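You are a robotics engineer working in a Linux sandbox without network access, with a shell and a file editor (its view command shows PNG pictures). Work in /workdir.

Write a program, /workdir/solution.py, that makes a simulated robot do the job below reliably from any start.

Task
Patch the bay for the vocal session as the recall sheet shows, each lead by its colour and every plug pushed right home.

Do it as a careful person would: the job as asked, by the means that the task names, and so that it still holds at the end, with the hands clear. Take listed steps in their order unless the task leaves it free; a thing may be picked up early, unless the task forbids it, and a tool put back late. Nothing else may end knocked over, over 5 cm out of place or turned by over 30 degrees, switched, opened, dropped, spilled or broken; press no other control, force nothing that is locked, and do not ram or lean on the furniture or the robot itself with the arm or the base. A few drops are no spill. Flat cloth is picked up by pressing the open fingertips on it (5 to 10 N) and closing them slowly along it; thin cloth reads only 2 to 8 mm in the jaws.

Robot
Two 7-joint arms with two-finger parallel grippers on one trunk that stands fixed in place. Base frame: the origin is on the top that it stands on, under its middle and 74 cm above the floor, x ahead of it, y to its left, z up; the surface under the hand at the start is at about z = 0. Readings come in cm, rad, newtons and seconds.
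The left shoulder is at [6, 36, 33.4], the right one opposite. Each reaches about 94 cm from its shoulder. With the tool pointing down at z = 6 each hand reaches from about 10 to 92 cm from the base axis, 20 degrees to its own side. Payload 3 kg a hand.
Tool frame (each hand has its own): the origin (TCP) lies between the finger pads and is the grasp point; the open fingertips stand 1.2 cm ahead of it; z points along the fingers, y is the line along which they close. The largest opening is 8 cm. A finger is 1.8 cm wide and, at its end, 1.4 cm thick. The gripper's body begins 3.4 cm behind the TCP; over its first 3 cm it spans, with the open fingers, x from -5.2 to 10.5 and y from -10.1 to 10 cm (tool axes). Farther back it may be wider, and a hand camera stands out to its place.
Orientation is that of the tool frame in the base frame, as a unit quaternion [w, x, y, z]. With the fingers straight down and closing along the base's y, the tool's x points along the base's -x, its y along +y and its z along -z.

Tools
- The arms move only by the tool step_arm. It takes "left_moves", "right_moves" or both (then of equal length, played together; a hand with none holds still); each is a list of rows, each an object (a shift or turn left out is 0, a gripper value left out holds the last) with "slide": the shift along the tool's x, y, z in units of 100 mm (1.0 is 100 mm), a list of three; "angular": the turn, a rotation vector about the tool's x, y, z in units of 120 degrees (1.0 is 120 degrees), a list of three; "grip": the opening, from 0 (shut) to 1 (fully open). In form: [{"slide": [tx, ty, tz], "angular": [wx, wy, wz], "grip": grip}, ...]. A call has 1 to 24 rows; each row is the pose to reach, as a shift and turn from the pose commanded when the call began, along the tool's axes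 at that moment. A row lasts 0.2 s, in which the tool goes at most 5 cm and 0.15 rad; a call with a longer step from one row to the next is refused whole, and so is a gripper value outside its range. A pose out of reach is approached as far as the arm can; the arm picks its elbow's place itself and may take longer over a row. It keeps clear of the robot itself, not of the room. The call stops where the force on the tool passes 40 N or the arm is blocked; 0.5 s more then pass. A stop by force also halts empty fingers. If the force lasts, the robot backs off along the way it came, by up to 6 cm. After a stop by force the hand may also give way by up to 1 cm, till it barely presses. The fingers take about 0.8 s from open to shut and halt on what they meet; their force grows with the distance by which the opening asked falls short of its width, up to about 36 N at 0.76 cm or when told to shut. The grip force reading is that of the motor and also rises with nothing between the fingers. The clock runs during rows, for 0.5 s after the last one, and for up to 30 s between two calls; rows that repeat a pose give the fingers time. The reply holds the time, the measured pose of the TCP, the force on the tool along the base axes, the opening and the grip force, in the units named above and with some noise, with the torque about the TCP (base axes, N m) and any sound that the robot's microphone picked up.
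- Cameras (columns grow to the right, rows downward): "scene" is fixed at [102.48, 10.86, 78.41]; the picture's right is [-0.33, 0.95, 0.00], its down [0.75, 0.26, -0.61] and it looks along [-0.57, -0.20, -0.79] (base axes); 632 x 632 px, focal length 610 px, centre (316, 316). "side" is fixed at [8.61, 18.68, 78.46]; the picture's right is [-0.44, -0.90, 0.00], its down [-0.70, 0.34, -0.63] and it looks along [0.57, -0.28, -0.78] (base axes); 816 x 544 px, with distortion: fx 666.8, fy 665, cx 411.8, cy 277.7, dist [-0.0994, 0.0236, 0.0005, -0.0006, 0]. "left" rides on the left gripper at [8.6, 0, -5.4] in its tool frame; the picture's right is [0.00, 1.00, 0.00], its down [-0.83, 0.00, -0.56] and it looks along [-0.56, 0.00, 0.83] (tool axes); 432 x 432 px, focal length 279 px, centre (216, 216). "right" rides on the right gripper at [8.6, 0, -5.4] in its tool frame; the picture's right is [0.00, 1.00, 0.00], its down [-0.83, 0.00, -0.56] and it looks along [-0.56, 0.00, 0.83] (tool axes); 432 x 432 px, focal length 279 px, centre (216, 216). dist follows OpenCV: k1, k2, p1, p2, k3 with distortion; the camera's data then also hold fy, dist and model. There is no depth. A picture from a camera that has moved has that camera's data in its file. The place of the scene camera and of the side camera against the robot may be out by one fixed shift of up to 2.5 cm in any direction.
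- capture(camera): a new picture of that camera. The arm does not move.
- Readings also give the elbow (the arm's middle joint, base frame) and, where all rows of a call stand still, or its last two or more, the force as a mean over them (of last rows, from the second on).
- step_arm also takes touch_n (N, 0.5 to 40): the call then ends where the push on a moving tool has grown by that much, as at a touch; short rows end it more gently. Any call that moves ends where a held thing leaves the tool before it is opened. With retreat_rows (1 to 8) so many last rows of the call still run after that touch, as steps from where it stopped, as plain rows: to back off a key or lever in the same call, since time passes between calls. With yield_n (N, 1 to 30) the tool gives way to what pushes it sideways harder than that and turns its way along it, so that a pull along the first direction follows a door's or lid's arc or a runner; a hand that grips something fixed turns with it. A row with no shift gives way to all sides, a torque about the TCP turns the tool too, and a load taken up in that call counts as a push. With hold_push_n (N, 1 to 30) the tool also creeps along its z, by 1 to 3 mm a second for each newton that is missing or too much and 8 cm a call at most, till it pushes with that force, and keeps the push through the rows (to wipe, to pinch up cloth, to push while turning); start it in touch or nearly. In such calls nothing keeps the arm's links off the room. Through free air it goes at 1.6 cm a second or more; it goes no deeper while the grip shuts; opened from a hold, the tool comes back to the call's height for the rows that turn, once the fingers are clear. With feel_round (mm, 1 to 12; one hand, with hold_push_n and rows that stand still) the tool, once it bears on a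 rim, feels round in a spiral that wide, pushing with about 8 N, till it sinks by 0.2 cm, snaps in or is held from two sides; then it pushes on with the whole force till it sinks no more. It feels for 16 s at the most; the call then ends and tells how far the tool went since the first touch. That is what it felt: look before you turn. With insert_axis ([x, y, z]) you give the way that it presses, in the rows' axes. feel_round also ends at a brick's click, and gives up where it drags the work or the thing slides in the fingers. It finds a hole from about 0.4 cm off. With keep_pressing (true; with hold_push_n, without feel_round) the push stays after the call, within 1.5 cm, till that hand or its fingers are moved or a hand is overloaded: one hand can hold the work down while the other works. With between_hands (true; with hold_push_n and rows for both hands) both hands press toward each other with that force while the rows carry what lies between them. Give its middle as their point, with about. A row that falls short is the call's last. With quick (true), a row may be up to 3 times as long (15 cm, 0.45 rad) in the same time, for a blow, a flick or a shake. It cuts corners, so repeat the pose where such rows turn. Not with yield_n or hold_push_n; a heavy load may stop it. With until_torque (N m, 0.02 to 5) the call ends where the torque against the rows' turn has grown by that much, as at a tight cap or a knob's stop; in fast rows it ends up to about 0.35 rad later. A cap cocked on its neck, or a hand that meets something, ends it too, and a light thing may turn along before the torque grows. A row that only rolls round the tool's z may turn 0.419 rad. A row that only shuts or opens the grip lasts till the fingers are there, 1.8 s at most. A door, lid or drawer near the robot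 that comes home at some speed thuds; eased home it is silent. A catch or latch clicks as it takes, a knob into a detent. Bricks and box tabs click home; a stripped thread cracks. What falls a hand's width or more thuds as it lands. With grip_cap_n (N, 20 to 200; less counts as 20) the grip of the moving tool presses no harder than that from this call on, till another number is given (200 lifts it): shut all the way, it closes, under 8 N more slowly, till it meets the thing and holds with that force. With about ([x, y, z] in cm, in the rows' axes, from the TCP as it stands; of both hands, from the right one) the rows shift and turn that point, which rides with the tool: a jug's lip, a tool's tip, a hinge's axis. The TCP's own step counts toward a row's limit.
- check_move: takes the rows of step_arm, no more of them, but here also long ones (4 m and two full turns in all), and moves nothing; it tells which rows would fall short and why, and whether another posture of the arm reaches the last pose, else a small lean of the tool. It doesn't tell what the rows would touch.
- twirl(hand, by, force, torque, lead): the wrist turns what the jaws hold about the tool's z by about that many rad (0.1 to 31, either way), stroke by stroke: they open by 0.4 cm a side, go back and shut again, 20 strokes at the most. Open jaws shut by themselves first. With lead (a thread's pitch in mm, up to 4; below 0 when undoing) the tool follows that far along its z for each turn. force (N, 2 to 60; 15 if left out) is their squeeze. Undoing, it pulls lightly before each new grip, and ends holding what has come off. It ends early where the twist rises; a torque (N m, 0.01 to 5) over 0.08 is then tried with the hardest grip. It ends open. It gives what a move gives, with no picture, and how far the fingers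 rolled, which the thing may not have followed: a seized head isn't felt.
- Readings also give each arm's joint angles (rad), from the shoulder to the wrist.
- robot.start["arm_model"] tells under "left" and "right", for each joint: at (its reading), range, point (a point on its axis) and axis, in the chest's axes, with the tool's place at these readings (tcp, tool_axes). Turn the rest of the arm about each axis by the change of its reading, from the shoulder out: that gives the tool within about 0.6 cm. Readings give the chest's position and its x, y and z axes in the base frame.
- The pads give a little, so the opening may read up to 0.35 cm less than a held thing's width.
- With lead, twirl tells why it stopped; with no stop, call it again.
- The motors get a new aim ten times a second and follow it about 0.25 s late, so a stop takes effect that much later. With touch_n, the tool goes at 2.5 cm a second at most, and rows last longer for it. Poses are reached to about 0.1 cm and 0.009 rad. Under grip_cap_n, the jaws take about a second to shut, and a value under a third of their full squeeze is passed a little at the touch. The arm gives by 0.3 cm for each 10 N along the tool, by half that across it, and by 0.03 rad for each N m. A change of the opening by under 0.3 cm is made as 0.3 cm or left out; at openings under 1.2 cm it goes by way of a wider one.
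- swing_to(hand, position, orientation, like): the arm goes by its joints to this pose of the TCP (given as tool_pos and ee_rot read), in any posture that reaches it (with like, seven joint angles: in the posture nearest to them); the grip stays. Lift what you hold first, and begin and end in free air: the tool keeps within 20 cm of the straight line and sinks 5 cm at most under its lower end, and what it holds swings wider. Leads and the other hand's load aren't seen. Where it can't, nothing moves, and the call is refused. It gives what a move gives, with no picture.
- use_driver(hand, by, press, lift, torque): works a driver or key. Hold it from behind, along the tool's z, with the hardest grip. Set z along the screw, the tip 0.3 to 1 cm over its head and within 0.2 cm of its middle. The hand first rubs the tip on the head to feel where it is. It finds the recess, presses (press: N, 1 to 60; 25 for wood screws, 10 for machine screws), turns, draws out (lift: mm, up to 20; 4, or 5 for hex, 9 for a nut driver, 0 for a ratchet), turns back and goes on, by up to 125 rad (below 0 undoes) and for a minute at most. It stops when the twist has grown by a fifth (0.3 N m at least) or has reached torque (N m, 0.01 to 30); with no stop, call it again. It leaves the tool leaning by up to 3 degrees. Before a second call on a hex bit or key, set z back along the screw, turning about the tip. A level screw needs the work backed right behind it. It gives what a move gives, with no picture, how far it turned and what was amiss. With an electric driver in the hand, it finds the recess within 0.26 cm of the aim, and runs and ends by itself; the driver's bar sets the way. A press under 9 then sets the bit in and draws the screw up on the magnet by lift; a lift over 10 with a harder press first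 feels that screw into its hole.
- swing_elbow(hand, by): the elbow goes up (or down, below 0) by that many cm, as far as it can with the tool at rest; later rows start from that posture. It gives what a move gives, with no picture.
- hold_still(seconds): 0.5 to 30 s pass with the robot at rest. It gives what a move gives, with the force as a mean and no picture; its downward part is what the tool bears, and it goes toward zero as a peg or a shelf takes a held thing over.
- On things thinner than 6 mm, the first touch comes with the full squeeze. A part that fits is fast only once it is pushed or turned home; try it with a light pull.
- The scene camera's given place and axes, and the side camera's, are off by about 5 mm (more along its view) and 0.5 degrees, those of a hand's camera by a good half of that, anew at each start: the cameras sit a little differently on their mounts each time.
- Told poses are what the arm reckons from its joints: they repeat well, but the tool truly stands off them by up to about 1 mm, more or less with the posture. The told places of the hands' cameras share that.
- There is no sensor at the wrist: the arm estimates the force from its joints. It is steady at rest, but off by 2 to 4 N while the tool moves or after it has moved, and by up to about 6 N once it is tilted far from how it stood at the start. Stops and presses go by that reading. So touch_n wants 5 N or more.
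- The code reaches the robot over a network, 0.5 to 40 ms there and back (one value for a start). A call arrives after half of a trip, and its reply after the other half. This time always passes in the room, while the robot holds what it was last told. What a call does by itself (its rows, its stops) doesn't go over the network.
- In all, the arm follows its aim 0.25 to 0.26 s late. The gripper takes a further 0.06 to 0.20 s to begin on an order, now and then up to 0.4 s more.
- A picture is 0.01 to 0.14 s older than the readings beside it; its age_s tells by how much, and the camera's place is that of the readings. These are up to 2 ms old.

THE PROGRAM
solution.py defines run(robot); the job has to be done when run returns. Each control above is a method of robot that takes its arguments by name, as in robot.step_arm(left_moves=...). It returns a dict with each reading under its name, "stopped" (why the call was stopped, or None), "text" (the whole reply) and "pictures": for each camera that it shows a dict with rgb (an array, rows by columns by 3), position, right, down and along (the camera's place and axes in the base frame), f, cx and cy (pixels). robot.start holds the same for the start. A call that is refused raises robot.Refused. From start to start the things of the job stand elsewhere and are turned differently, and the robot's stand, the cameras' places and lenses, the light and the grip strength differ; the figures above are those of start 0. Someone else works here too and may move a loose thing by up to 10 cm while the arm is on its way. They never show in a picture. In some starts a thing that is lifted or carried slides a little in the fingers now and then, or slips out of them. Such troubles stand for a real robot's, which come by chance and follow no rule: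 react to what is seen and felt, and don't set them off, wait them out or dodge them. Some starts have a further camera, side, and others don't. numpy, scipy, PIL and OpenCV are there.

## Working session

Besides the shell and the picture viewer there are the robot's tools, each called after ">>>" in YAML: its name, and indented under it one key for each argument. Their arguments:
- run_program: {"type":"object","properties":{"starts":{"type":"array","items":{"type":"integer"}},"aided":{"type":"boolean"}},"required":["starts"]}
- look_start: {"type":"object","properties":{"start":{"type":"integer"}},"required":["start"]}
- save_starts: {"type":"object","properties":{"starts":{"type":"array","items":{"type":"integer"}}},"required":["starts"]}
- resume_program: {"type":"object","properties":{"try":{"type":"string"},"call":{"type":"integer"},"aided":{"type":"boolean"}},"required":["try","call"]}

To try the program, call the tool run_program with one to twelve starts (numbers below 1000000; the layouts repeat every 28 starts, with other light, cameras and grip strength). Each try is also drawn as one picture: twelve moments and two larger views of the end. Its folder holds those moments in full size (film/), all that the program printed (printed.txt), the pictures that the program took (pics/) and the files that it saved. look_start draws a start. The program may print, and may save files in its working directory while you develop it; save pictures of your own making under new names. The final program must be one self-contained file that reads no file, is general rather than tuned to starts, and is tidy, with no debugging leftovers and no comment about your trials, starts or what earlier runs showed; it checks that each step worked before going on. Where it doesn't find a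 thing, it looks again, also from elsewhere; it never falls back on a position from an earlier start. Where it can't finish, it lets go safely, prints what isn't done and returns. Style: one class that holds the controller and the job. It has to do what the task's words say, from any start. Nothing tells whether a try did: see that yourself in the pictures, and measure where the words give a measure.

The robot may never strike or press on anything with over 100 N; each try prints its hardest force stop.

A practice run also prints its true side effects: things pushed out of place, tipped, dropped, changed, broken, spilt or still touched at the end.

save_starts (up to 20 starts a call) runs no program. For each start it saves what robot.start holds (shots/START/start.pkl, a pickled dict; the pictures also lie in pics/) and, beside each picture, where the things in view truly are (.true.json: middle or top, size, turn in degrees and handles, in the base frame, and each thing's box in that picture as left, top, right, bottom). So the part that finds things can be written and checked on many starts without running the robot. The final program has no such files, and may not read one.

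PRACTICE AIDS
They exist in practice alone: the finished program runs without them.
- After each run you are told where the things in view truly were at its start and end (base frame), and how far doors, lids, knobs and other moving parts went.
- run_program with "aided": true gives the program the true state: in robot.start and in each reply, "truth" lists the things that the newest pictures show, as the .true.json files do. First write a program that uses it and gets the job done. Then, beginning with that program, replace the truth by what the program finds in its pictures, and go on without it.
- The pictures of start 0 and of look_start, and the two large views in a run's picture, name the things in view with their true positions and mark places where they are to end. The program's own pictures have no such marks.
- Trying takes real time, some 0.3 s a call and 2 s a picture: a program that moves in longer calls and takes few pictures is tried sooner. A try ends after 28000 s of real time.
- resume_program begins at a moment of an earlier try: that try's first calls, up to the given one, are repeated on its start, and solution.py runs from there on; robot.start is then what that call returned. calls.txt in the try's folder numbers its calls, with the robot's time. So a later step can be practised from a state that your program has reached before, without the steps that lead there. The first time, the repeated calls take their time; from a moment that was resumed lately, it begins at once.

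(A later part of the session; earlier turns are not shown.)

```bash
cd /workdir/dev; ls; wc -l src/*; cat build.sh; cat src/00_head.py src/10_motion.py
```

```text
a1.py
b2.py
base.py
build.sh
dbg.py
e1.py
e2.py
e3.py
e4.py
e5.py
e6.py
e7.py
e8.py
e9.py
ed.py
h1.py
kin.py
lg.py
m.py
mk.sh
mont.py
off.py
p1.py
q1.py
q2.py
q3.py
sol.py
src
t1.py
t2.py
t3.py
t4.py
u.py
v.py
w1.py
  245 src/00_head.py
  210 src/10_motion.py
  225 src/20_look.py
  190 src/30_plugs.py
  144 src/40_plan.py
  153 src/50_hands.py
  124 src/90_tail.py
 1291 total
cd /workdir/dev; cat src/*.py > sol.py
if [ "$1" = final ]; then cp sol.py ../solution.py; else cat sol.py dbg.py $@ > ../solution.py; fi
python3 -m py_compile ../solution.py
"""Patches a jack bay as its recall sheet shows.

Lengths are in cm. A pose is a 4x4 matrix. A plug is a 2x3 array: its shoulder (where
the metal shaft meets the barrel) and its axis (from the tip toward the cable).
A socket is (row, column); a heading is in degrees from the bay's front.
"""
import itertools
from types import SimpleNamespace

import cv2
import numpy as np
from numpy.linalg import inv, norm
from scipy.optimize import least_squares
from scipy.spatial.transform import Rotation

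HANDS = ("left", "right")
X, Y, Z = np.eye(3)

# The leads: hue (degrees) and its tolerance for each colour, and the plug's profile.
HUES = {"red": (0, 12), "orange": (24, 11), "yellow": (49, 13), "green": (135, 35),
        "purple": (272, 28), "white": None}
SHAFT, BARREL, RELIEF = 3.0, 2.8, 1.0
SHAFT_R, BARREL_R = 0.315, 0.69
NUT = 0.15  # height of a plug's shoulder over the bay when it is home
HOME = 0.3  # a plug that is seen to stand out of its socket by more is not home
STEPS = 6  # the most steps spent on one lead
OPEN = 2.0  # the fingers' opening round a plug
STEEP = 28  # the least slant of the hand to a plug; only a socket holds the plug against it

# Balls along a plug and its cable: place, radius and how much it matters not to touch them.
PLUG_BALLS = np.array([[-2.6, -1.7, -0.8, 0.5, 1.4, 2.3, 3.4, 4.5, 6, 8, 11, 14],
                       [SHAFT_R] * 3 + [BARREL_R] * 3 + [0.42] + [0.25] * 5,
                       [4, 4, 4, 8, 8, 8, 12, 4, 2, 1, 0.6, 0.3]])

# The bay: its frame lies amid the sockets' mouths, with y toward the lettered row.
REAR, FRONT = 0, 1
SOCKETS = np.array([[[(3.5 - column) * 3.1, (row - 0.5) * 4.2, 0] for column in range(8)]
                    for row in (REAR, FRONT)])
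BAY_HEIGHT = 5.0
BAY_BOX = np.array([[-13.4, -5.5, -10], [13.4, 5.5, 0]])
CABLE_BOX = np.array([[-16, -8, -10], [17, 8, 17]])  # where the patched cables arch

# The sheet: its frame lies mid lower edge, with x to the reader's right and y up the page.
DOTS = np.array([[[(column - 3.5) * 4.457, height, 0] for column in range(8)]
                 for height in (21.25, 15.2)])
SHEET_SLOPE = 60
SHEET_BOX = np.array([[-22, 0, -15], [22, 31.5, 0.8]])

# What the arms keep out of: the mast between them and all beyond the work area.
ROOM_BOXES = np.array([[[-10, -5, 0], [9, 6, 120]], [[-99, -99, 0], [150, -62, 150]],
                       [[100, -99, 0], [150, 15, 35]]])
PARK_PLACE = np.array([32, 44, 45])  # of the left hand; the right one parks opposite
PARK_BOX = np.array([[-25, 28, 36], [39, 60, 90]])

# The hand as boxes in the tool frame; the finger is the one on +y, shut.
FINGER_BOXES = np.array([[[-0.9, 0, -0.8], [0.9, 1.4, 1.2]], [[-1, 0.3, -1.7], [1, 2.0, -0.8]],
                         [[-1, 0.8, -3.4], [1, 2.6, -1.7]]])
BODY_BOXES = np.array([[[-2.2, -10.1, -7], [2.2, 10.1, -3.4]], [[-3, -10.1, -11], [3, 10.1, -7]],
                       [[-5.2, -1.8, -8.3], [-2, 1.8, -4.7]], [[7.4, -1.6, -6.3], [10.2, 1.6, -4.9]],
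                       [[7.4, -1.6, -8.8], [11.3, 1.6, -6.3]], [[2, -1, -10], [8, 1, -7.5]],
                       [[-4.6, -4.6, -22], [4.6, 4.6, -11]]])


def unit(v):
    return v / (norm(v, axis=-1, keepdims=True) + 1e-12)


def pose(position=(0, 0, 0), axes=np.eye(3)):
    result = np.eye(4)
    result[:3, :3], result[:3, 3] = axes, position
    return result


def turn(axis, degrees):
    return pose(axes=Rotation.from_rotvec(axis * np.radians(degrees)).as_matrix())


def frame(position, z, x):
    """The pose with this z axis, and its x axis as near to the given one as can be."""
    y = unit(np.cross(z, x))
    return pose(position, np.stack([np.cross(y, unit(z)), y, unit(z)], axis=1))


def transform(poses, points):
    """Points moved by one pose, or a list of points moved by each of many poses."""
    if poses.ndim == 2:
        return points @ poses[:3, :3].T + poses[:3, 3]
    return points @ poses[:, :3, :3].transpose(0, 2, 1) + poses[:, None, :3, 3]


def moved(by, plug):
    return np.array([transform(by, plug[0]), by[:3, :3] @ plug[1]])


def middle(plug):
    """The middle of a plug's barrel."""
    return plug[0] + BARREL / 2 * plug[1]


def rotation_vector(poses):
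    return Rotation.from_matrix(poses[..., :3, :3]).as_rotvec()


def lattice(*axes):
    return np.stack(np.meshgrid(*axes, indexing="ij"), axis=-1).reshape(-1, len(axes))


def ramp(value, low, high):
    return np.clip((value - low) / (high - low), 0, 1)


def box_gap(points, box):
    """Distance of points from a box; below zero inside it."""
    out = np.maximum(box[0] - points, points - box[1])
    return norm(np.maximum(out, 0), axis=-1) + np.minimum(out.max(axis=-1), 0)


def hand_boxes(opening):
    finger = FINGER_BOXES + opening / 2 * Y
    return np.concatenate([finger, np.sort(finger * [1, -1, 1], axis=1), BODY_BOXES])


def box_points(box, spacing):
    return lattice(*(np.linspace(low, high, 3 + int((high - low) / spacing)) for low, high in box.T))


def camera_pose(picture):
    return frame(picture["position"], np.array(picture["along"]), np.array(picture["right"]))


def project(view, points):
    local = transform(inv(view.camera), points)
    return view.focal * local[..., :2] / np.maximum(local[..., 2:], 1e-3) + view.centre


def sample(image, pixels):
    """The image's values at these pixels; zero outside it."""
    flat = np.clip(pixels.reshape(-1, 2), -9, 9999).astype(np.float32)
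    padded = np.pad(flat, ((0, -len(flat) % 1024), (0, 0))).reshape(-1, 1024, 2)
    values = cv2.remap(image.astype(np.float32, copy=False), padded, None, cv2.INTER_LINEAR)
    return values.reshape(-1, *image.shape[2:])[:len(flat)].reshape(pixels.shape[:-1] + image.shape[2:])


def blur(image, sigma):
    return cv2.GaussianBlur(image.astype(np.float32), (0, 0), sigma)


def disc(radius):
    return cv2.getStructuringElement(cv2.MORPH_ELLIPSE, (2 * int(radius) + 1,) * 2)


def pixels_per_cm(view, point):
    return view.focal[0] / max(transform(inv(view.camera), point)[2], 8)


def against_ground(view, scale):
    """The log ratio of each pixel's colours to those of its surroundings."""
    ground = cv2.medianBlur(view.raw, 2 * int(3 * scale) + 1) + np.float32(10)
    return np.log((blur(view.raw, 0.7) + 10) / ground)


def colour_map(view, colour, scale):
    """How much each pixel looks like a lead of this colour (0 to 1), at scale pixels per cm."""
    hue, saturation, value = cv2.split(cv2.cvtColor(blur(view.rgb, 0.7), cv2.COLOR_RGB2HSV))
    if HUES[colour]:
        centre, tolerance = HUES[colour]
        off = abs((hue - centre + 180) % 360 - 180) / tolerance
        return ramp(off, 1.15, 0.75) * ramp(saturation, 0.22, 0.48) * ramp(value, 0.05, 0.12)
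    ratio = against_ground(view, scale)
    light = ratio.mean(axis=2) + 3 * np.clip(blur(ratio[..., 0] - ratio[..., 2], 1), 0, 0.05)
    peak = np.clip(cv2.dilate(light, disc(0.3 * scale)), 0.33, 0.8)
    burnt_out = ramp(view.raw.min(axis=2), 215, 240)
    return ramp(light / peak, 0.2, 0.6) * np.maximum(ramp(saturation, 0.32, 0.22), burnt_out)


def outline_table():
    """Samples of a plug's outline: along, sideways, end (0 on a side), is metal."""
    rows = [(-SHAFT + SHAFT_R, 0, -1, 1)] * 4
    for side in (-1, 1):
        rows += [(t, side * SHAFT_R, 0, 1) for t in np.linspace(-2.4, -0.4, 6)]
        rows += [(t, side * BARREL_R, 0, 0) for t in np.linspace(0.25, BARREL - 0.25, 8)]
        rows += [(BARREL + t, side * (0.45 - 0.13 * t), 0, 0) for t in (0.45, 0.65, 0.85)]
        rows += [(0, side * a, -1, 0) for a in (0.1, 0.25, 0.4, 0.52)]
        rows += [(BARREL, side * a, 1, 0) for a in (0.52, 0.58)]
    return np.array(rows).T


ALONG, SIDEWAYS, END, METAL = outline_table()


def outline(plugs, eye):
    """Points on each plug's outline as seen from the eye, and their outward normals."""
    shoulder, axis = plugs[:, None, 0], plugs[:, None, 1]
    spine = shoulder + ALONG[:, None] * axis
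    sight = unit(spine - eye)
    slant = (sight * axis).sum(axis=-1, keepdims=True)
    across = unit(np.cross(axis, shoulder - eye))
    normals = np.where(END[:, None] == 0, np.sign(SIDEWAYS)[:, None] * across,
                       END[:, None] * unit(axis - slant * sight))
    rim = -END * (1 - METAL) * np.sqrt(np.maximum(BARREL_R ** 2 - SIDEWAYS ** 2, 0))
    points = (spine + SIDEWAYS[:, None] * across + np.sign(slant) * rim[:, None] * np.cross(across, axis)
              + (SHAFT_R * METAL * abs(END))[:, None] * normals)
    return points, normals


def grip(slant):
    """The tool's pose in the frame of a plug (z to its tip) that the pads hold at this slant."""
    angle = np.radians(slant)
    offset = 1.2 * np.sin(angle) + 0.9 * abs(np.cos(angle)) - BARREL_R - 0.08
    return pose([offset, 0, -np.interp(slant, [30, 45, 90], [2.35, 2.28, 1.5])]) @ turn(Y, -slant)


def held_at(slant):
    """A plug in the tool frame, as the pads hold it at this slant."""
    return moved(inv(grip(slant)), [0 * Z, -Z])


class PatchJob:
    """The controller of both arms and the job.

    A step that goes wrong raises RuntimeError; a move for which there is no way raises
    LookupError, with nothing moved.
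    """

    def __init__(self, robot):
        self.robot = robot
        self.readings = dict(robot.start)
        self.random = np.random.default_rng(0)
        self.arms = {hand: self.arm_model(hand) for hand in HANDS}
        self.aim = {hand: self.tool(hand) for hand in HANDS}
        self.grey = {name: np.full(3, 128.0) for name in robot.start["pictures"]}
        self.correction = {name: np.eye(4) for name in robot.start["pictures"]}
        self.mount = {hand: inv(self.tool(hand)) @ camera_pose(robot.start["pictures"][hand]) for hand in HANDS}
        self.parked = set()
        self.bay = None
        self.bay_for = {}  # the bay's pose as each arm reckons it
        self.sheet = None
        self.patch = {}  # colour: (rear socket, front socket)
        self.proud = {}  # socket: how far its plug stands out of it; 0 once it has snapped home
        self.jammed = set()  # sockets whose plug has to come out again
        self.relaid = set()  # leads that have been moved to be easier to take
        self.sounds = ""  # what has been heard in this step
        self.setbacks = dict.fromkeys(HUES, 0)  # steps in a row that went wrong
        self.loose = {colour: [] for colour in HUES}  # plugs last seen out of the sockets

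    # ---------------------------------------------------------------- kinematics

    def arm_model(self, hand):
        model = self.robot.start["arm_model"][hand]
        chest = pose(self.readings["chest position"], np.transpose(self.readings["chest axes"]))
        low, high = np.transpose(model["range"])
        return SimpleNamespace(at=np.array(model["at"]), low=low, high=high,
                               points=transform(chest, np.array(model["point"])),
                               axes=unit(np.array(model["axis"]) @ chest[:3, :3].T),
                               tool=chest @ pose(model["tcp"], np.transpose(model["tool_axes"])))

    def forward(self, hand, angles):
        """Tool poses, joint places and joint axes for rows of joint angles."""
        arm = self.arms[hand]
        link = np.tile(np.eye(4), (len(angles), 1, 1))
        step = link.copy()
        places, axes = [], []
        for point, axis, change in zip(arm.points, arm.axes, (angles - arm.at).T):
            places.append(link[:, :3, :3] @ point + link[:, :3, 3])
            axes.append(link[:, :3, :3] @ axis)
            step[:, :3, :3] = Rotation.from_rotvec(change[:, None] * axis).as_matrix()
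            step[:, :3, 3] = point - step[:, :3, :3] @ point
            link = link @ step
        return link @ arm.tool, np.stack(places, axis=1), np.stack(axes, axis=1)

    def postures(self, hand, tools, seeds=None):
        """Joint angles for each tool pose and how awkward they are (inf: out of reach)."""
        arm = self.arms[hand]
        centre, half = (arm.low + arm.high) / 2, (arm.high - arm.low) / 2
        angles = np.zeros((len(tools), 7)) + (arm.at if seeds is None else seeds)
        for k in range(45):
            now, places, axes = self.forward(hand, angles)
            error = np.hstack([(tools - now)[:, :3, 3] / 30, rotation_vector(tools @ inv(now))])
            jacobian = np.concatenate([np.cross(axes, now[:, None, :3, 3] - places) / 30, axes], axis=2)
            used = (angles - centre) / half
            ease = -0.1 * (used + 6 * used ** 5) * (10 <= k < 37)
            wanted = error - np.einsum("nj,nji->ni", ease, jacobian)
            gram = jacobian.transpose(0, 2, 1) @ jacobian + 2e-3 * np.eye(6)
            change = ease + (jacobian @ np.linalg.solve(gram, wanted[..., None]))[..., 0]
            angles += change / np.maximum(abs(change).max(axis=1, keepdims=True) / 0.5, 1)
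            if seeds is None and k < 10:
                angles[:, :6] = np.clip(angles, arm.low, arm.high)[:, :6]
                angles[:, 6] = (angles[:, 6] - centre[6] + np.pi) % (2 * np.pi) + centre[6] - np.pi
            else:
                angles = np.clip(angles, arm.low, arm.high)
        margin = (half - abs(angles - centre)).min(axis=1)
        length = norm(arm.points[3] - arm.points[0]) + norm(arm.points[5] - arm.points[3])
        slack = length - norm(places[:, 5] - places[:, 0], axis=1)
        gap = self.arm_gap(hand, places)
        cost = 3 * (ramp(margin, 0.7, 0) ** 2 + ramp(slack, 7, 0) ** 2 + ramp(gap, 5, 0) ** 2)
        usable = (norm(error, axis=1) < 3e-3) & (margin > 0.08) & (slack > 1.2) & (gap > 0.5)
        return angles, np.where(usable, cost, np.inf)

    # ---------------------------------------------------------------- clearances

    def room_gap(self, points, bay_box=BAY_BOX):
        """Distance of points from the table, the bay, the sheet and the rest of the room."""
        gaps = [points[..., 2]] + [box_gap(points, box) for box in ROOM_BOXES]
        for place, box in ((self.bay, bay_box), (self.sheet, SHEET_BOX)):
            if place is not None:
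                gaps.append(box_gap(transform(inv(place), points), box))
        return np.min(gaps, axis=0)

    def hand_gap(self, tools, opening, bay_box=BAY_BOX):
        points = np.concatenate([box_points(box, 3) for box in hand_boxes(opening)])
        return self.room_gap(transform(tools, points), bay_box).min(axis=1)

    def arm_gap(self, hand, places):
        """Clearance of an arm's links from the room and from where the other arm parks."""
        ends = places[:, [2, 3, 5, 6]]
        links = np.concatenate([ends[:, :-1] + t * np.diff(ends, axis=1) for t in np.linspace(0, 1, 6)], axis=1)
        other = box_gap(links * [1, -1 if hand == "left" else 1, 1], PARK_BOX)
        return np.minimum(self.room_gap(links), other).min(axis=1) - 7

    def crowding(self, tools, opening, own):
        """How much the hand at each pose presses on plugs other than its own, and on their cables."""
        plugs = [self.seated_plug(socket) for socket in self.proud] + sum(self.loose.values(), [])
        along, radius, weight = PLUG_BALLS
        cost = np.zeros(len(tools))
        for plug in plugs:
            if norm(middle(plug) - middle(own)) > 1.2:
                balls = transform(inv(tools), plug[0] + along[:, None] * plug[1])
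                gaps = np.min([box_gap(balls, box) for box in hand_boxes(opening)], axis=0) - radius
                cost += ramp(gaps, 0.5, -0.5) ** 2 @ weight
        return cost

    # ---------------------------------------------------------------- motion

    def call(self, control, **arguments):
        """Uses a control of the robot and tells why it stopped early, if it did."""
        try:
            reply = getattr(self.robot, control)(**arguments)
        except self.robot.Refused as refusal:
            raise LookupError(f"{control} was refused: {refusal}") from None
        self.readings.update(reply)
        self.sounds += str(reply.get("heard") or "")
        return reply["stopped"]

    def tool(self, hand):
        w, x, y, z = self.readings[hand + "_ee_rot"]
        return pose(self.readings[hand + "_tool_pos"], Rotation.from_quat([x, y, z, w]).as_matrix())

    def joints(self, hand):
        return np.array(self.readings[hand + "_joint angles"])

    def opening(self, hand):
        return self.readings[hand + "_gripper_width"]

    def move(self, hand, *goals, opening=None, pace=3.5, **options):
        """Moves the tool straight through the goals and tells why it stopped early, if it did."""
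        path, last = [], self.aim[hand]
        for goal in goals:
            change = inv(last) @ goal
            spin = rotation_vector(change)
            steps = 1 + int(max(norm(change[:3, 3]) / pace, norm(spin) / min(pace / 12, 0.14)))
            path += [last @ pose(t * change[:3, 3], Rotation.from_rotvec(t * spin).as_matrix())
                     for t in np.arange(1, steps + 1) / steps]
            last = goal
        self.parked.discard(hand)
        for first in range(0, len(path), 24):
            part = np.array(path[first:first + 24])
            rows = [{"slide": (change[:3, 3] / 10).tolist(),
                     "angular": (np.degrees(rotation_vector(change)) / 120).tolist(),
                     **({} if opening is None else {"grip": opening / 8})}
                    for change in inv(self.aim[hand]) @ part]
            stopped = self.call("step_arm", **{hand + "_moves": rows}, **options)
            if not stopped and norm((self.tool(hand) - part[-1])[:3, 3]) > 2:
                stopped = "the arm fell short"
            self.aim[hand] = self.tool(hand) if stopped or "hold_push_n" in options else part[-1]
            if stopped:
                return stopped
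        return None

    def move_freely(self, hand, *goals, **options):
        stopped = self.move(hand, *goals, **options)
        if stopped:
            raise RuntimeError(stopped)

    def shifted(self, hand, by):
        return pose(by) @ self.aim[hand]

    def set_fingers(self, hand, opening):
        self.move(hand, self.aim[hand], opening=opening)

    def way_gaps(self, hand, start, end):
        """Clearances along the way from one posture to another, the cables' arches included."""
        tools, places, _ = self.forward(hand, np.linspace(start, end, 16))
        hand_gap = self.hand_gap(tools, 8, CABLE_BOX if self.proud else BAY_BOX)
        return np.minimum(np.minimum(hand_gap, self.arm_gap(hand, places) + 2), 4)

    def route(self, hand, goal):
        """The postures to swing through so as to reach the goal posture through free air."""
        def free(gaps):
            return (gaps > np.linspace(gaps[0], gaps[-1], len(gaps)) - 1).all()

        start = self.joints(hand)
        if free(self.way_gaps(hand, start, goal)):
            return [goal]
        seeds = start + self.random.random((80, 1)) * (goal - start)
        shifts = self.random.uniform([-15, -5, 0], [10, 20, 30], (80, 3))
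        tools = np.array([pose(by) for by in shifts]) @ self.forward(hand, seeds)[0]
        vias, costs = self.postures(hand, tools, seeds)
        costs += abs(vias - start).sum(axis=1) + abs(vias - goal).sum(axis=1)
        for via in vias[np.argsort(costs)[:np.isfinite(costs).sum()]]:
            there = self.way_gaps(hand, start, via)
            if there[-1] > 3 and free(there) and free(self.way_gaps(hand, via, goal)):
                return [via, goal]
        raise LookupError("no free way for the arm")

    def swing(self, hand, postures, splits=2):
        """Goes by the joints from posture to posture; a leg that is refused is split in two."""
        for angles in postures:
            tool = self.forward(hand, angles[None])[0][0]
            x, y, z, w = Rotation.from_matrix(tool[:3, :3]).as_quat().tolist()
            try:
                stopped = self.call("swing_to", hand=hand, position=tool[:3, 3].tolist(),
                                    orientation=[w, x, y, z], like=angles.tolist())
            except LookupError:
                if not splits:
                    raise
                self.swing(hand, [(self.joints(hand) + angles) / 2, angles], splits - 1)
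                continue
            self.parked.discard(hand)
            self.aim[hand] = self.tool(hand) if stopped else frame(tool[:3, 3], tool[:3, 2], tool[:3, 0])
            if stopped:
                raise RuntimeError(stopped)

    def park(self, hand):
        """Takes the hand out of the way, high in front of its own shoulder."""
        if hand not in self.parked:
            tool = frame(PARK_PLACE * [1, 1 if hand == "left" else -1, 1], -Z, -X)
            self.swing(hand, self.route(hand, self.postures(hand, tool[None])[0][0]))
            self.parked.add(hand)

    def travel(self, hand, goal):
        """Takes an empty hand to a posture, with the other hand out of the way."""
        self.park(HANDS[hand == "left"])
        self.swing(hand, self.route(hand, goal))

    def glide(self, hand, goal):
        """Takes a loaded hand to a posture, with the tool's place close to a straight line."""
        seeds = np.linspace(self.joints(hand), goal, 7)
        tools = self.forward(hand, seeds)[0]
        line = np.linspace(tools[0, :3, 3], tools[-1, :3, 3], len(tools))
        bulge = norm(tools[:, :3, 3] - line, axis=1).max()
        tools[:, :3, 3] = line
        angles, cost = self.postures(hand, tools, seeds)
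        stops = [2, 4] if bulge > 6 else [3] if bulge > 2 else []
        self.swing(hand, [angles[stop] for stop in stops if np.isfinite(cost[stop])] + [goal])
```

```bash
cd /workdir/dev; cat src/40_plan.py src/50_hands.py
```

```text
    # ---------------------------------------------------------------- planning

    def out(self, colour):
        """How many of a lead's plugs are out of the sockets."""
        return sum(socket not in self.proud for socket in self.patch[colour])

    def anchor(self, colour, socket=None):
        """Where a lead is tethered by a plug in another socket than this one, if it is."""
        ends = [end for end in self.patch[colour] if end in self.proud and end != socket]
        return self.socket_place(ends[0]) if ends else None

    def seat_pose(self, hand, held, socket, heading, proud=0):
        """The tool's pose that stands the held plug in a socket, with the hand on this side."""
        upright = frame(self.socket_place(socket, hand) + proud * Z, -Z, self.direction(heading))
        return upright @ inv(frame(held[0], -held[1], X - Z))

    def lead_in(self, tethered, heading):
        """The way to just over a socket, as shifts from where the tool ends up.

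        A free lead comes in low from the front, so that its other plug ends up leaning on
        the bay. A tethered plug comes down on the hand's side, to nudge other cables aside.
        """
        if tethered:
            return [5 * self.direction(heading) + 16 * Z, 2.5 * self.direction(heading) + 7.3 * Z, (SHAFT + 1.2) * Z]
        return [12 * self.direction(0) + (SHAFT + 1.2) * Z, (SHAFT + 1.2) * Z]

    def choose_seat(self, colour, hand, held, socket, posture):
        """The best side for the hand at a socket, and the posture from which to come in.

        Where the hand cannot go all the way down as it holds the plug, the seat is staged:
        the plug goes in half way and is then taken more steeply.
        """
        def in_the_way(tools):
            return (self.crowding(tools, 1.6, self.seated_plug(socket))
                    + np.where(self.hand_gap(tools, OPEN) > 0.3, 0, np.inf))

        anchor = self.anchor(colour, socket)
        tethered = anchor is not None
        free = np.arange(-30, 31, 5) if socket[0] == FRONT else np.array([-110, -100, -90, -80, 80, 90, 100, 110])
        headings = np.arange(-150, 151, 10) if tethered else free
        tools = np.array([self.seat_pose(hand, held, socket, heading) for heading in headings])
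        steep = tools @ frame(held[0], -held[1], X - Z) @ grip(STEEP)
        starts = np.array([pose(self.lead_in(tethered, heading)[0]) for heading in headings]) @ tools
        angles, cost = self.postures(hand, tools, posture if tethered else None)
        angles, start_cost = self.postures(hand, starts, angles)
        direct, staged = in_the_way(tools), 2 + np.maximum(in_the_way(pose(1.1 * Z) @ tools), in_the_way(steep))
        cost += start_cost / 2 + np.minimum(direct, staged)
        if tethered:
            twist = self.twist(self.forward(hand, posture[None])[0][0], anchor, socket, headings)
            cost += 25 * ramp(abs(twist), 200, 300) + 10 * ramp(abs(angles - posture).max(axis=1), 2.3, 3)
        cost += abs(headings) / (12 if socket[0] == FRONT else 80)
        best = cost.argmin()
        return SimpleNamespace(cost=cost[best], heading=headings[best], staged=staged[best] < direct[best],
                               angles=angles[best])

    def twist(self, tool, anchor, socket, headings):
        """How far the cable is twisted on the way from here to a socket; much twist throws a loop."""
        swept = self.heading(self.socket_place(socket) - anchor) - self.heading(tool[:3, 3] - anchor)
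        return headings - self.heading(-tool[:3, 2]) - 2 * ((swept + 180) % 360 - 180)

    def grasps(self, hand, plug, hold, opening=OPEN):
        """The ways for a hand to take a plug with this hold, from all round it."""
        upright = plug[1, 2] > 0.7
        natural = frame(plug[0], -plug[1], self.direction(0) if upright else Z)
        rolls = np.arange(-180, 180, 7.5)
        frames = np.array([natural @ turn(Z, roll) for roll in rolls])
        clear = self.hand_gap(frames @ hold, opening) > -0.3
        if not clear.any():
            return []
        rolls, frames = rolls[clear], frames[clear]
        tools = frames @ hold
        backs = unit(frames[:, :3, 0] + (2 if self.over_bay(plug) and upright else 0.2) * plug[1])
        starts = np.array([pose(9 * back) for back in backs]) @ tools
        angles, cost = self.postures(hand, tools)
        angles, start_cost = self.postures(hand, starts, angles)
        crowding = self.crowding(tools, opening, plug)
        cost += start_cost / 2 + crowding + abs(rolls) / (6 if not upright else 60 if self.over_bay(plug) else 10)
        cost += np.where(self.hand_gap(starts, opening) > 1, 0, np.inf)
        return [SimpleNamespace(cost=cost[k], crowding=crowding[k], hand=hand, plug=plug, hold=hold,
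                                opening=opening, side=frames[k, :3, 0], back=backs[k], angles=angles[k])
                for k in np.flatnonzero(np.isfinite(cost))]

    def over_bay(self, plug):
        x, y, _ = transform(inv(self.bay), middle(plug))
        return abs(x) < BAY_BOX[1, 0] and y < BAY_BOX[1, 1]

    def choose_grasp(self, colour, plugs, socket=None, slants=(44, 51)):
        """The best way to take one of these plugs: for a socket, or just to lay it elsewhere."""
        options = []
        for hand, (rank, slant) in itertools.product(self.bay_for, enumerate(slants)):
            grasps = [grasp for plug in plugs for grasp in self.grasps(hand, plug, grip(slant))
                      if grasp.crowding < (25 if self.over_bay(plug) else 8)]
            for grasp in grasps:
                grasp.cost += 2 * rank + (hand in self.parked) + self.random.uniform(0, 2 * self.setbacks[colour])
            if grasps:
                grasp = min(grasps, key=lambda grasp: grasp.cost)
                if socket:
                    seat = self.choose_seat(colour, hand, held_at(slant), socket, grasp.angles)
                    grasp.cost, grasp.socket, grasp.heading = grasp.cost + seat.cost, socket, seat.heading
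                options += [grasp] if grasp.cost < 60 else []
        return min(options, key=lambda grasp: grasp.cost, default=None)

    def choose_first(self, colour, plugs):
        """The best way to begin a free lead: which plug to take, and for which of its sockets."""
        options = []
        for plug, socket in itertools.product(plugs, self.patch[colour]):
            grasp = self.choose_grasp(colour, [plug], socket)
            if grasp:
                beside = sum(other[0] - plug[0] for other in plugs) @ np.cross(grasp.side, plug[1])
                grasp.cost += self.second_cost(colour, socket, 5 * np.sign(beside) * turn(Z, grasp.heading)[:3, 0])
                options += [grasp] if grasp.cost < 90 else []
        return min(options, key=lambda grasp: grasp.cost, default=None)

    def second_cost(self, colour, first, hang):
        """The cost of the second plug, if it hangs so from the first and comes to lean on the bay's front."""
        x, y, _ = SOCKETS[first] + hang
        if y < -0.5:
            return np.inf
        leaning = moved(self.bay, [[x, BAY_BOX[1, 1] + 1.4, SHAFT - BAY_HEIGHT], unit(Z - 0.3 * Y)])
        self.proud[first] = 0
        grasp = self.choose_grasp(colour, [leaning], self.patch[colour][first[0] == REAR], slants=[44])
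        del self.proud[first]
        return (grasp.cost if grasp else 50) + 25 * ramp(abs(x), 11, 15)

    def choose_spot(self, colour, grasp):
        """The tool pose that lays a plug where there is room and a hand can take it for the bay."""
        anchor = self.anchor(colour)
        places = lattice(np.arange(-24, 25, 2), [10, 13, 17], [-20, 0, 20] if anchor is None else [-95, -70, 70, 95])
        spots = np.array([frame(transform(self.bay, np.array([x, y, BARREL_R - BAY_HEIGHT])), -self.direction(yaw), Z)
                          for x, y, yaw in places])
        spots = spots[np.minimum(self.hand_gap(spots @ grip(44), 3), self.hand_gap(spots @ grasp.hold, 3)) > -0.3]
        cost = self.postures(grasp.hand, spots @ grasp.hold)[1]
        for beside, weight in ((0, 1), (-4, 0.3), (4, 0.3)):
            tools = spots @ pose(beside * Y) @ grip(44)
            cost += weight * sum(np.minimum(self.postures(hand, tools)[1], 8) for hand in self.bay_for)
            cost += weight * self.crowding(tools, 3.5, grasp.plug)
        cost += norm(spots[:, :3, 3] - grasp.plug[0], axis=1) / 6 + norm(spots[:, :3, 2] + grasp.plug[1], axis=1)
        if anchor is not None:
            cost += 20 * ramp(norm(transform(spots, -8 * Z[None])[:, 0] - anchor, axis=1), 13, 20)
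        for plug in sum(self.loose.values(), []):
            for along in PLUG_BALLS[0]:
                cost += 3 * ramp(norm(spots[:, :3, 3] - plug[0] - along * plug[1], axis=1), 4, 1)
        return spots[cost.argmin()] @ grasp.hold

    # ---------------------------------------------------------------- handling plugs

    def holds_plug(self, hand):
        return 0.95 < self.opening(hand) < 1.6

    def check_hold(self, hand):
        if not self.holds_plug(hand):
            raise RuntimeError("no plug is in the fingers")

    def reach(self, colour, grasp):
        """Puts the open fingers round a plug and tells where it is in the tool frame."""
        def tool_for(plug, back):
            return frame(plug[0] + back * grasp.back, -plug[1], grasp.side) @ grasp.hold

        hand = grasp.hand
        self.set_fingers(hand, 2.6)
        self.travel(hand, grasp.angles)
        self.move_freely(hand, tool_for(grasp.plug, 3), pace=1.5)
        plug = self.confirm(colour, hand, grasp.plug, grasp.side)
        self.set_fingers(hand, grasp.opening)
        self.move(hand, tool_for(plug, 2.5), tool_for(plug, 0), tool_for(plug, 0), pace=1, touch_n=18)
        return moved(inv(self.tool(hand)), plug)

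    def pick(self, colour, grasp):
        """Takes a plug by its barrel and tells how it sits in the tool frame."""
        held = self.reach(colour, grasp) * [1, 0, 1]
        if norm(transform(grasp.hold, held[0])) > 0.6:
            raise RuntimeError("the fingers met something on the way to the plug")
        self.set_fingers(grasp.hand, 0)
        self.check_hold(grasp.hand)
        self.loose[colour] = []
        return np.array([held[0], unit(held[1])])

    def lift(self, grasp, tethered):
        """Lifts a plug: a tethered one over the cables, a free one out in front of the bay."""
        hand, front = grasp.hand, self.direction(0)
        _, y, z = transform(inv(self.bay), self.aim[hand][:3, 3])
        if tethered:
            way = [6 * Z + 2 * front * (not self.over_bay(grasp.plug)), (18.5 - z) * Z]
        else:
            rise = ((31 if self.over_bay(grasp.plug) else 7.5) - z) * Z
            way = [4 * Z, rise, rise + max(14 - y, 0) * front]
        self.move_freely(hand, *(self.shifted(hand, by) for by in way), pace=2)

    def carry(self, colour, hand, held, socket):
        """Brings the held plug over a socket; tells how it sits then, and how it is to go in."""
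        seat = self.choose_seat(colour, hand, held, socket, self.joints(hand))
        if not np.isfinite(seat.cost):
            raise RuntimeError("the plug cannot be set in as it is held")
        self.glide(hand, seat.angles)
        held = self.held_plug(hand, held)
        seated = self.seat_pose(hand, held, socket, seat.heading)
        self.move_freely(hand, *(pose(by) @ seated for by in self.lead_in(self.out(colour) < 2, seat.heading)), pace=1.5)
        return self.held_plug(hand, held), seat

    def push(self, hand, force, feel):
        """Feels round for the socket and pushes down."""
        self.move(hand, *[self.aim[hand]] * 4, hold_push_n=force, feel_round=feel,
                  insert_axis=(-self.aim[hand][2, :3]).tolist())
        self.check_hold(hand)

    def snapped(self):
        return self.sounds.rfind("snap") > self.sounds.rfind("pop")

    def in_socket(self, hand, held, socket):
        """The held plug as it must sit if its shaft is in the socket, and how far it stands out."""
        shoulder, axis = moved(self.tool(hand), held)
        place = self.socket_place(socket, hand)
        pads = shoulder + 2 * axis
        axis = unit(pads - place)
        return moved(inv(self.tool(hand)), [pads - 2 * axis, axis]), norm(pads - place) - 2

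    def insert(self, hand, held, socket, seat):
        """Feels the plug into the socket and pushes it home."""
        for feel in (7, 10, 12):
            self.move(hand, *(self.seat_pose(hand, held, socket, seat.heading, SHAFT + gap) for gap in (0.8, 0.15)),
                      pace=0.5, touch_n=15)
            self.push(hand, 11 if seat.staged else 27, feel)
            if self.in_socket(hand, held, socket)[1] < SHAFT - 0.6:
                return self.drive_home(hand, held, socket, seat)
            self.move_freely(hand, self.seat_pose(hand, held, socket, seat.heading, SHAFT + 1.5), pace=0.5)
            held = self.held_plug(hand, held)
        raise RuntimeError("the plug did not find its socket")

    def drive_home(self, hand, held, socket, seat):
        """Straightens a plug that has entered its socket, or takes it anew, and pushes till it snaps."""
        staged = seat.staged
        for attempt in itertools.count():
            held, proud = self.in_socket(hand, held, socket)
            self.proud[socket] = 0 if self.snapped() else max(proud, HOME)
            if self.snapped():
                return
            if attempt == 5:
                raise RuntimeError("the plug would not go home")
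            if proud < 1.7 or attempt == 2:
                staged, proud = False, self.proud[socket]
                self.set_fingers(hand, OPEN)
                self.move(hand, self.seat_pose(hand, held_at(STEEP), socket, seat.heading, proud), pace=0.5, touch_n=20)
                self.set_fingers(hand, 0)
                self.check_hold(hand)
                held = moved(inv(self.tool(hand)), self.seated_plug(socket, hand))
            else:
                self.move(hand, self.seat_pose(hand, held, socket, seat.heading, proud), pace=0.3, touch_n=15)
            self.push(hand, 12 if staged else 30, 3)

    def release(self, colour, hand):
        """Lets go of a plug in its socket and draws the hand out from among the cables."""
        self.set_fingers(hand, OPEN)
        away = unit(self.aim[hand][:3, 0] * [1, 1, 0])
        if self.out(colour) or transform(inv(self.bay), self.aim[hand][:3, 3])[1] > 0:
            way = [7 * away + 4 * Z, 7 * away + 12 * Z]
        else:
            way = [2 * away + 4 * Z, 5 * away + 11 * Z, 5 * away + 20 * Z]
        self.move_freely(hand, *(self.shifted(hand, by) for by in way), pace=1.5)

    def relay(self, colour, grasp):
        """Lays a lead where a hand can take it for the bay."""
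        hand = grasp.hand
        held = self.pick(colour, grasp)
        self.lift(grasp, False)
        lying = self.choose_spot(colour, grasp)
        angles = self.postures(hand, lying[None])[0]
        self.glide(hand, self.postures(hand, (pose(11 * Z) @ lying)[None], angles)[0][0])
        self.move_freely(hand, pose(4 * Z) @ lying, pace=2)
        self.move(hand, pose(0.2 * Z) @ lying, touch_n=15)
        self.set_fingers(hand, OPEN)
        self.move_freely(hand, self.shifted(hand, 12 * Z), pace=2)
        self.loose[colour] = [moved(lying, held)]

    def make_room(self, colour, plugs):
        """Pushes aside what lies against a plug, by spreading the fingers at its shaft or its cable."""
        options = [grasp for hand, plug, along in itertools.product(self.bay_for, plugs, (3, -3))
                   for grasp in self.grasps(hand, plug, pose([0.2, 0, along]) @ grip(90), 1.3)]
        if not options:
            raise RuntimeError("no hand can take its plug")
        grasp = min(options, key=lambda grasp: grasp.cost + self.random.uniform(0, 2))
        self.reach(colour, grasp)
        self.set_fingers(grasp.hand, 6)
        self.move_freely(grasp.hand, self.shifted(grasp.hand, 12 * Z), pace=2)

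    def recover(self):
        """Sets down what is held, lets go and takes the working hand gently back into free air."""
        for hand in set(HANDS) - self.parked:
            self.aim[hand] = self.tool(hand)
            if self.holds_plug(hand) and not self.over_bay([self.aim[hand][:3, 3], 0 * Z]):
                self.move(hand, self.shifted(hand, (2 - self.aim[hand][2, 3]) * Z), pace=0.5, touch_n=12)
            self.set_fingers(hand, max(self.opening(hand), OPEN))
            away = unit(-self.aim[hand][:3, 2] * [1, 1, 0])
            for way in (unit(Z + 0.4 * away), Z, unit(Z - 0.5 * away), unit(Z + 2 * away)):
                rise = np.clip(26 - self.aim[hand][2, 3], 4, 20)
                if not self.move(hand, self.shifted(hand, rise * way), pace=0.5, touch_n=20):
                    break
```

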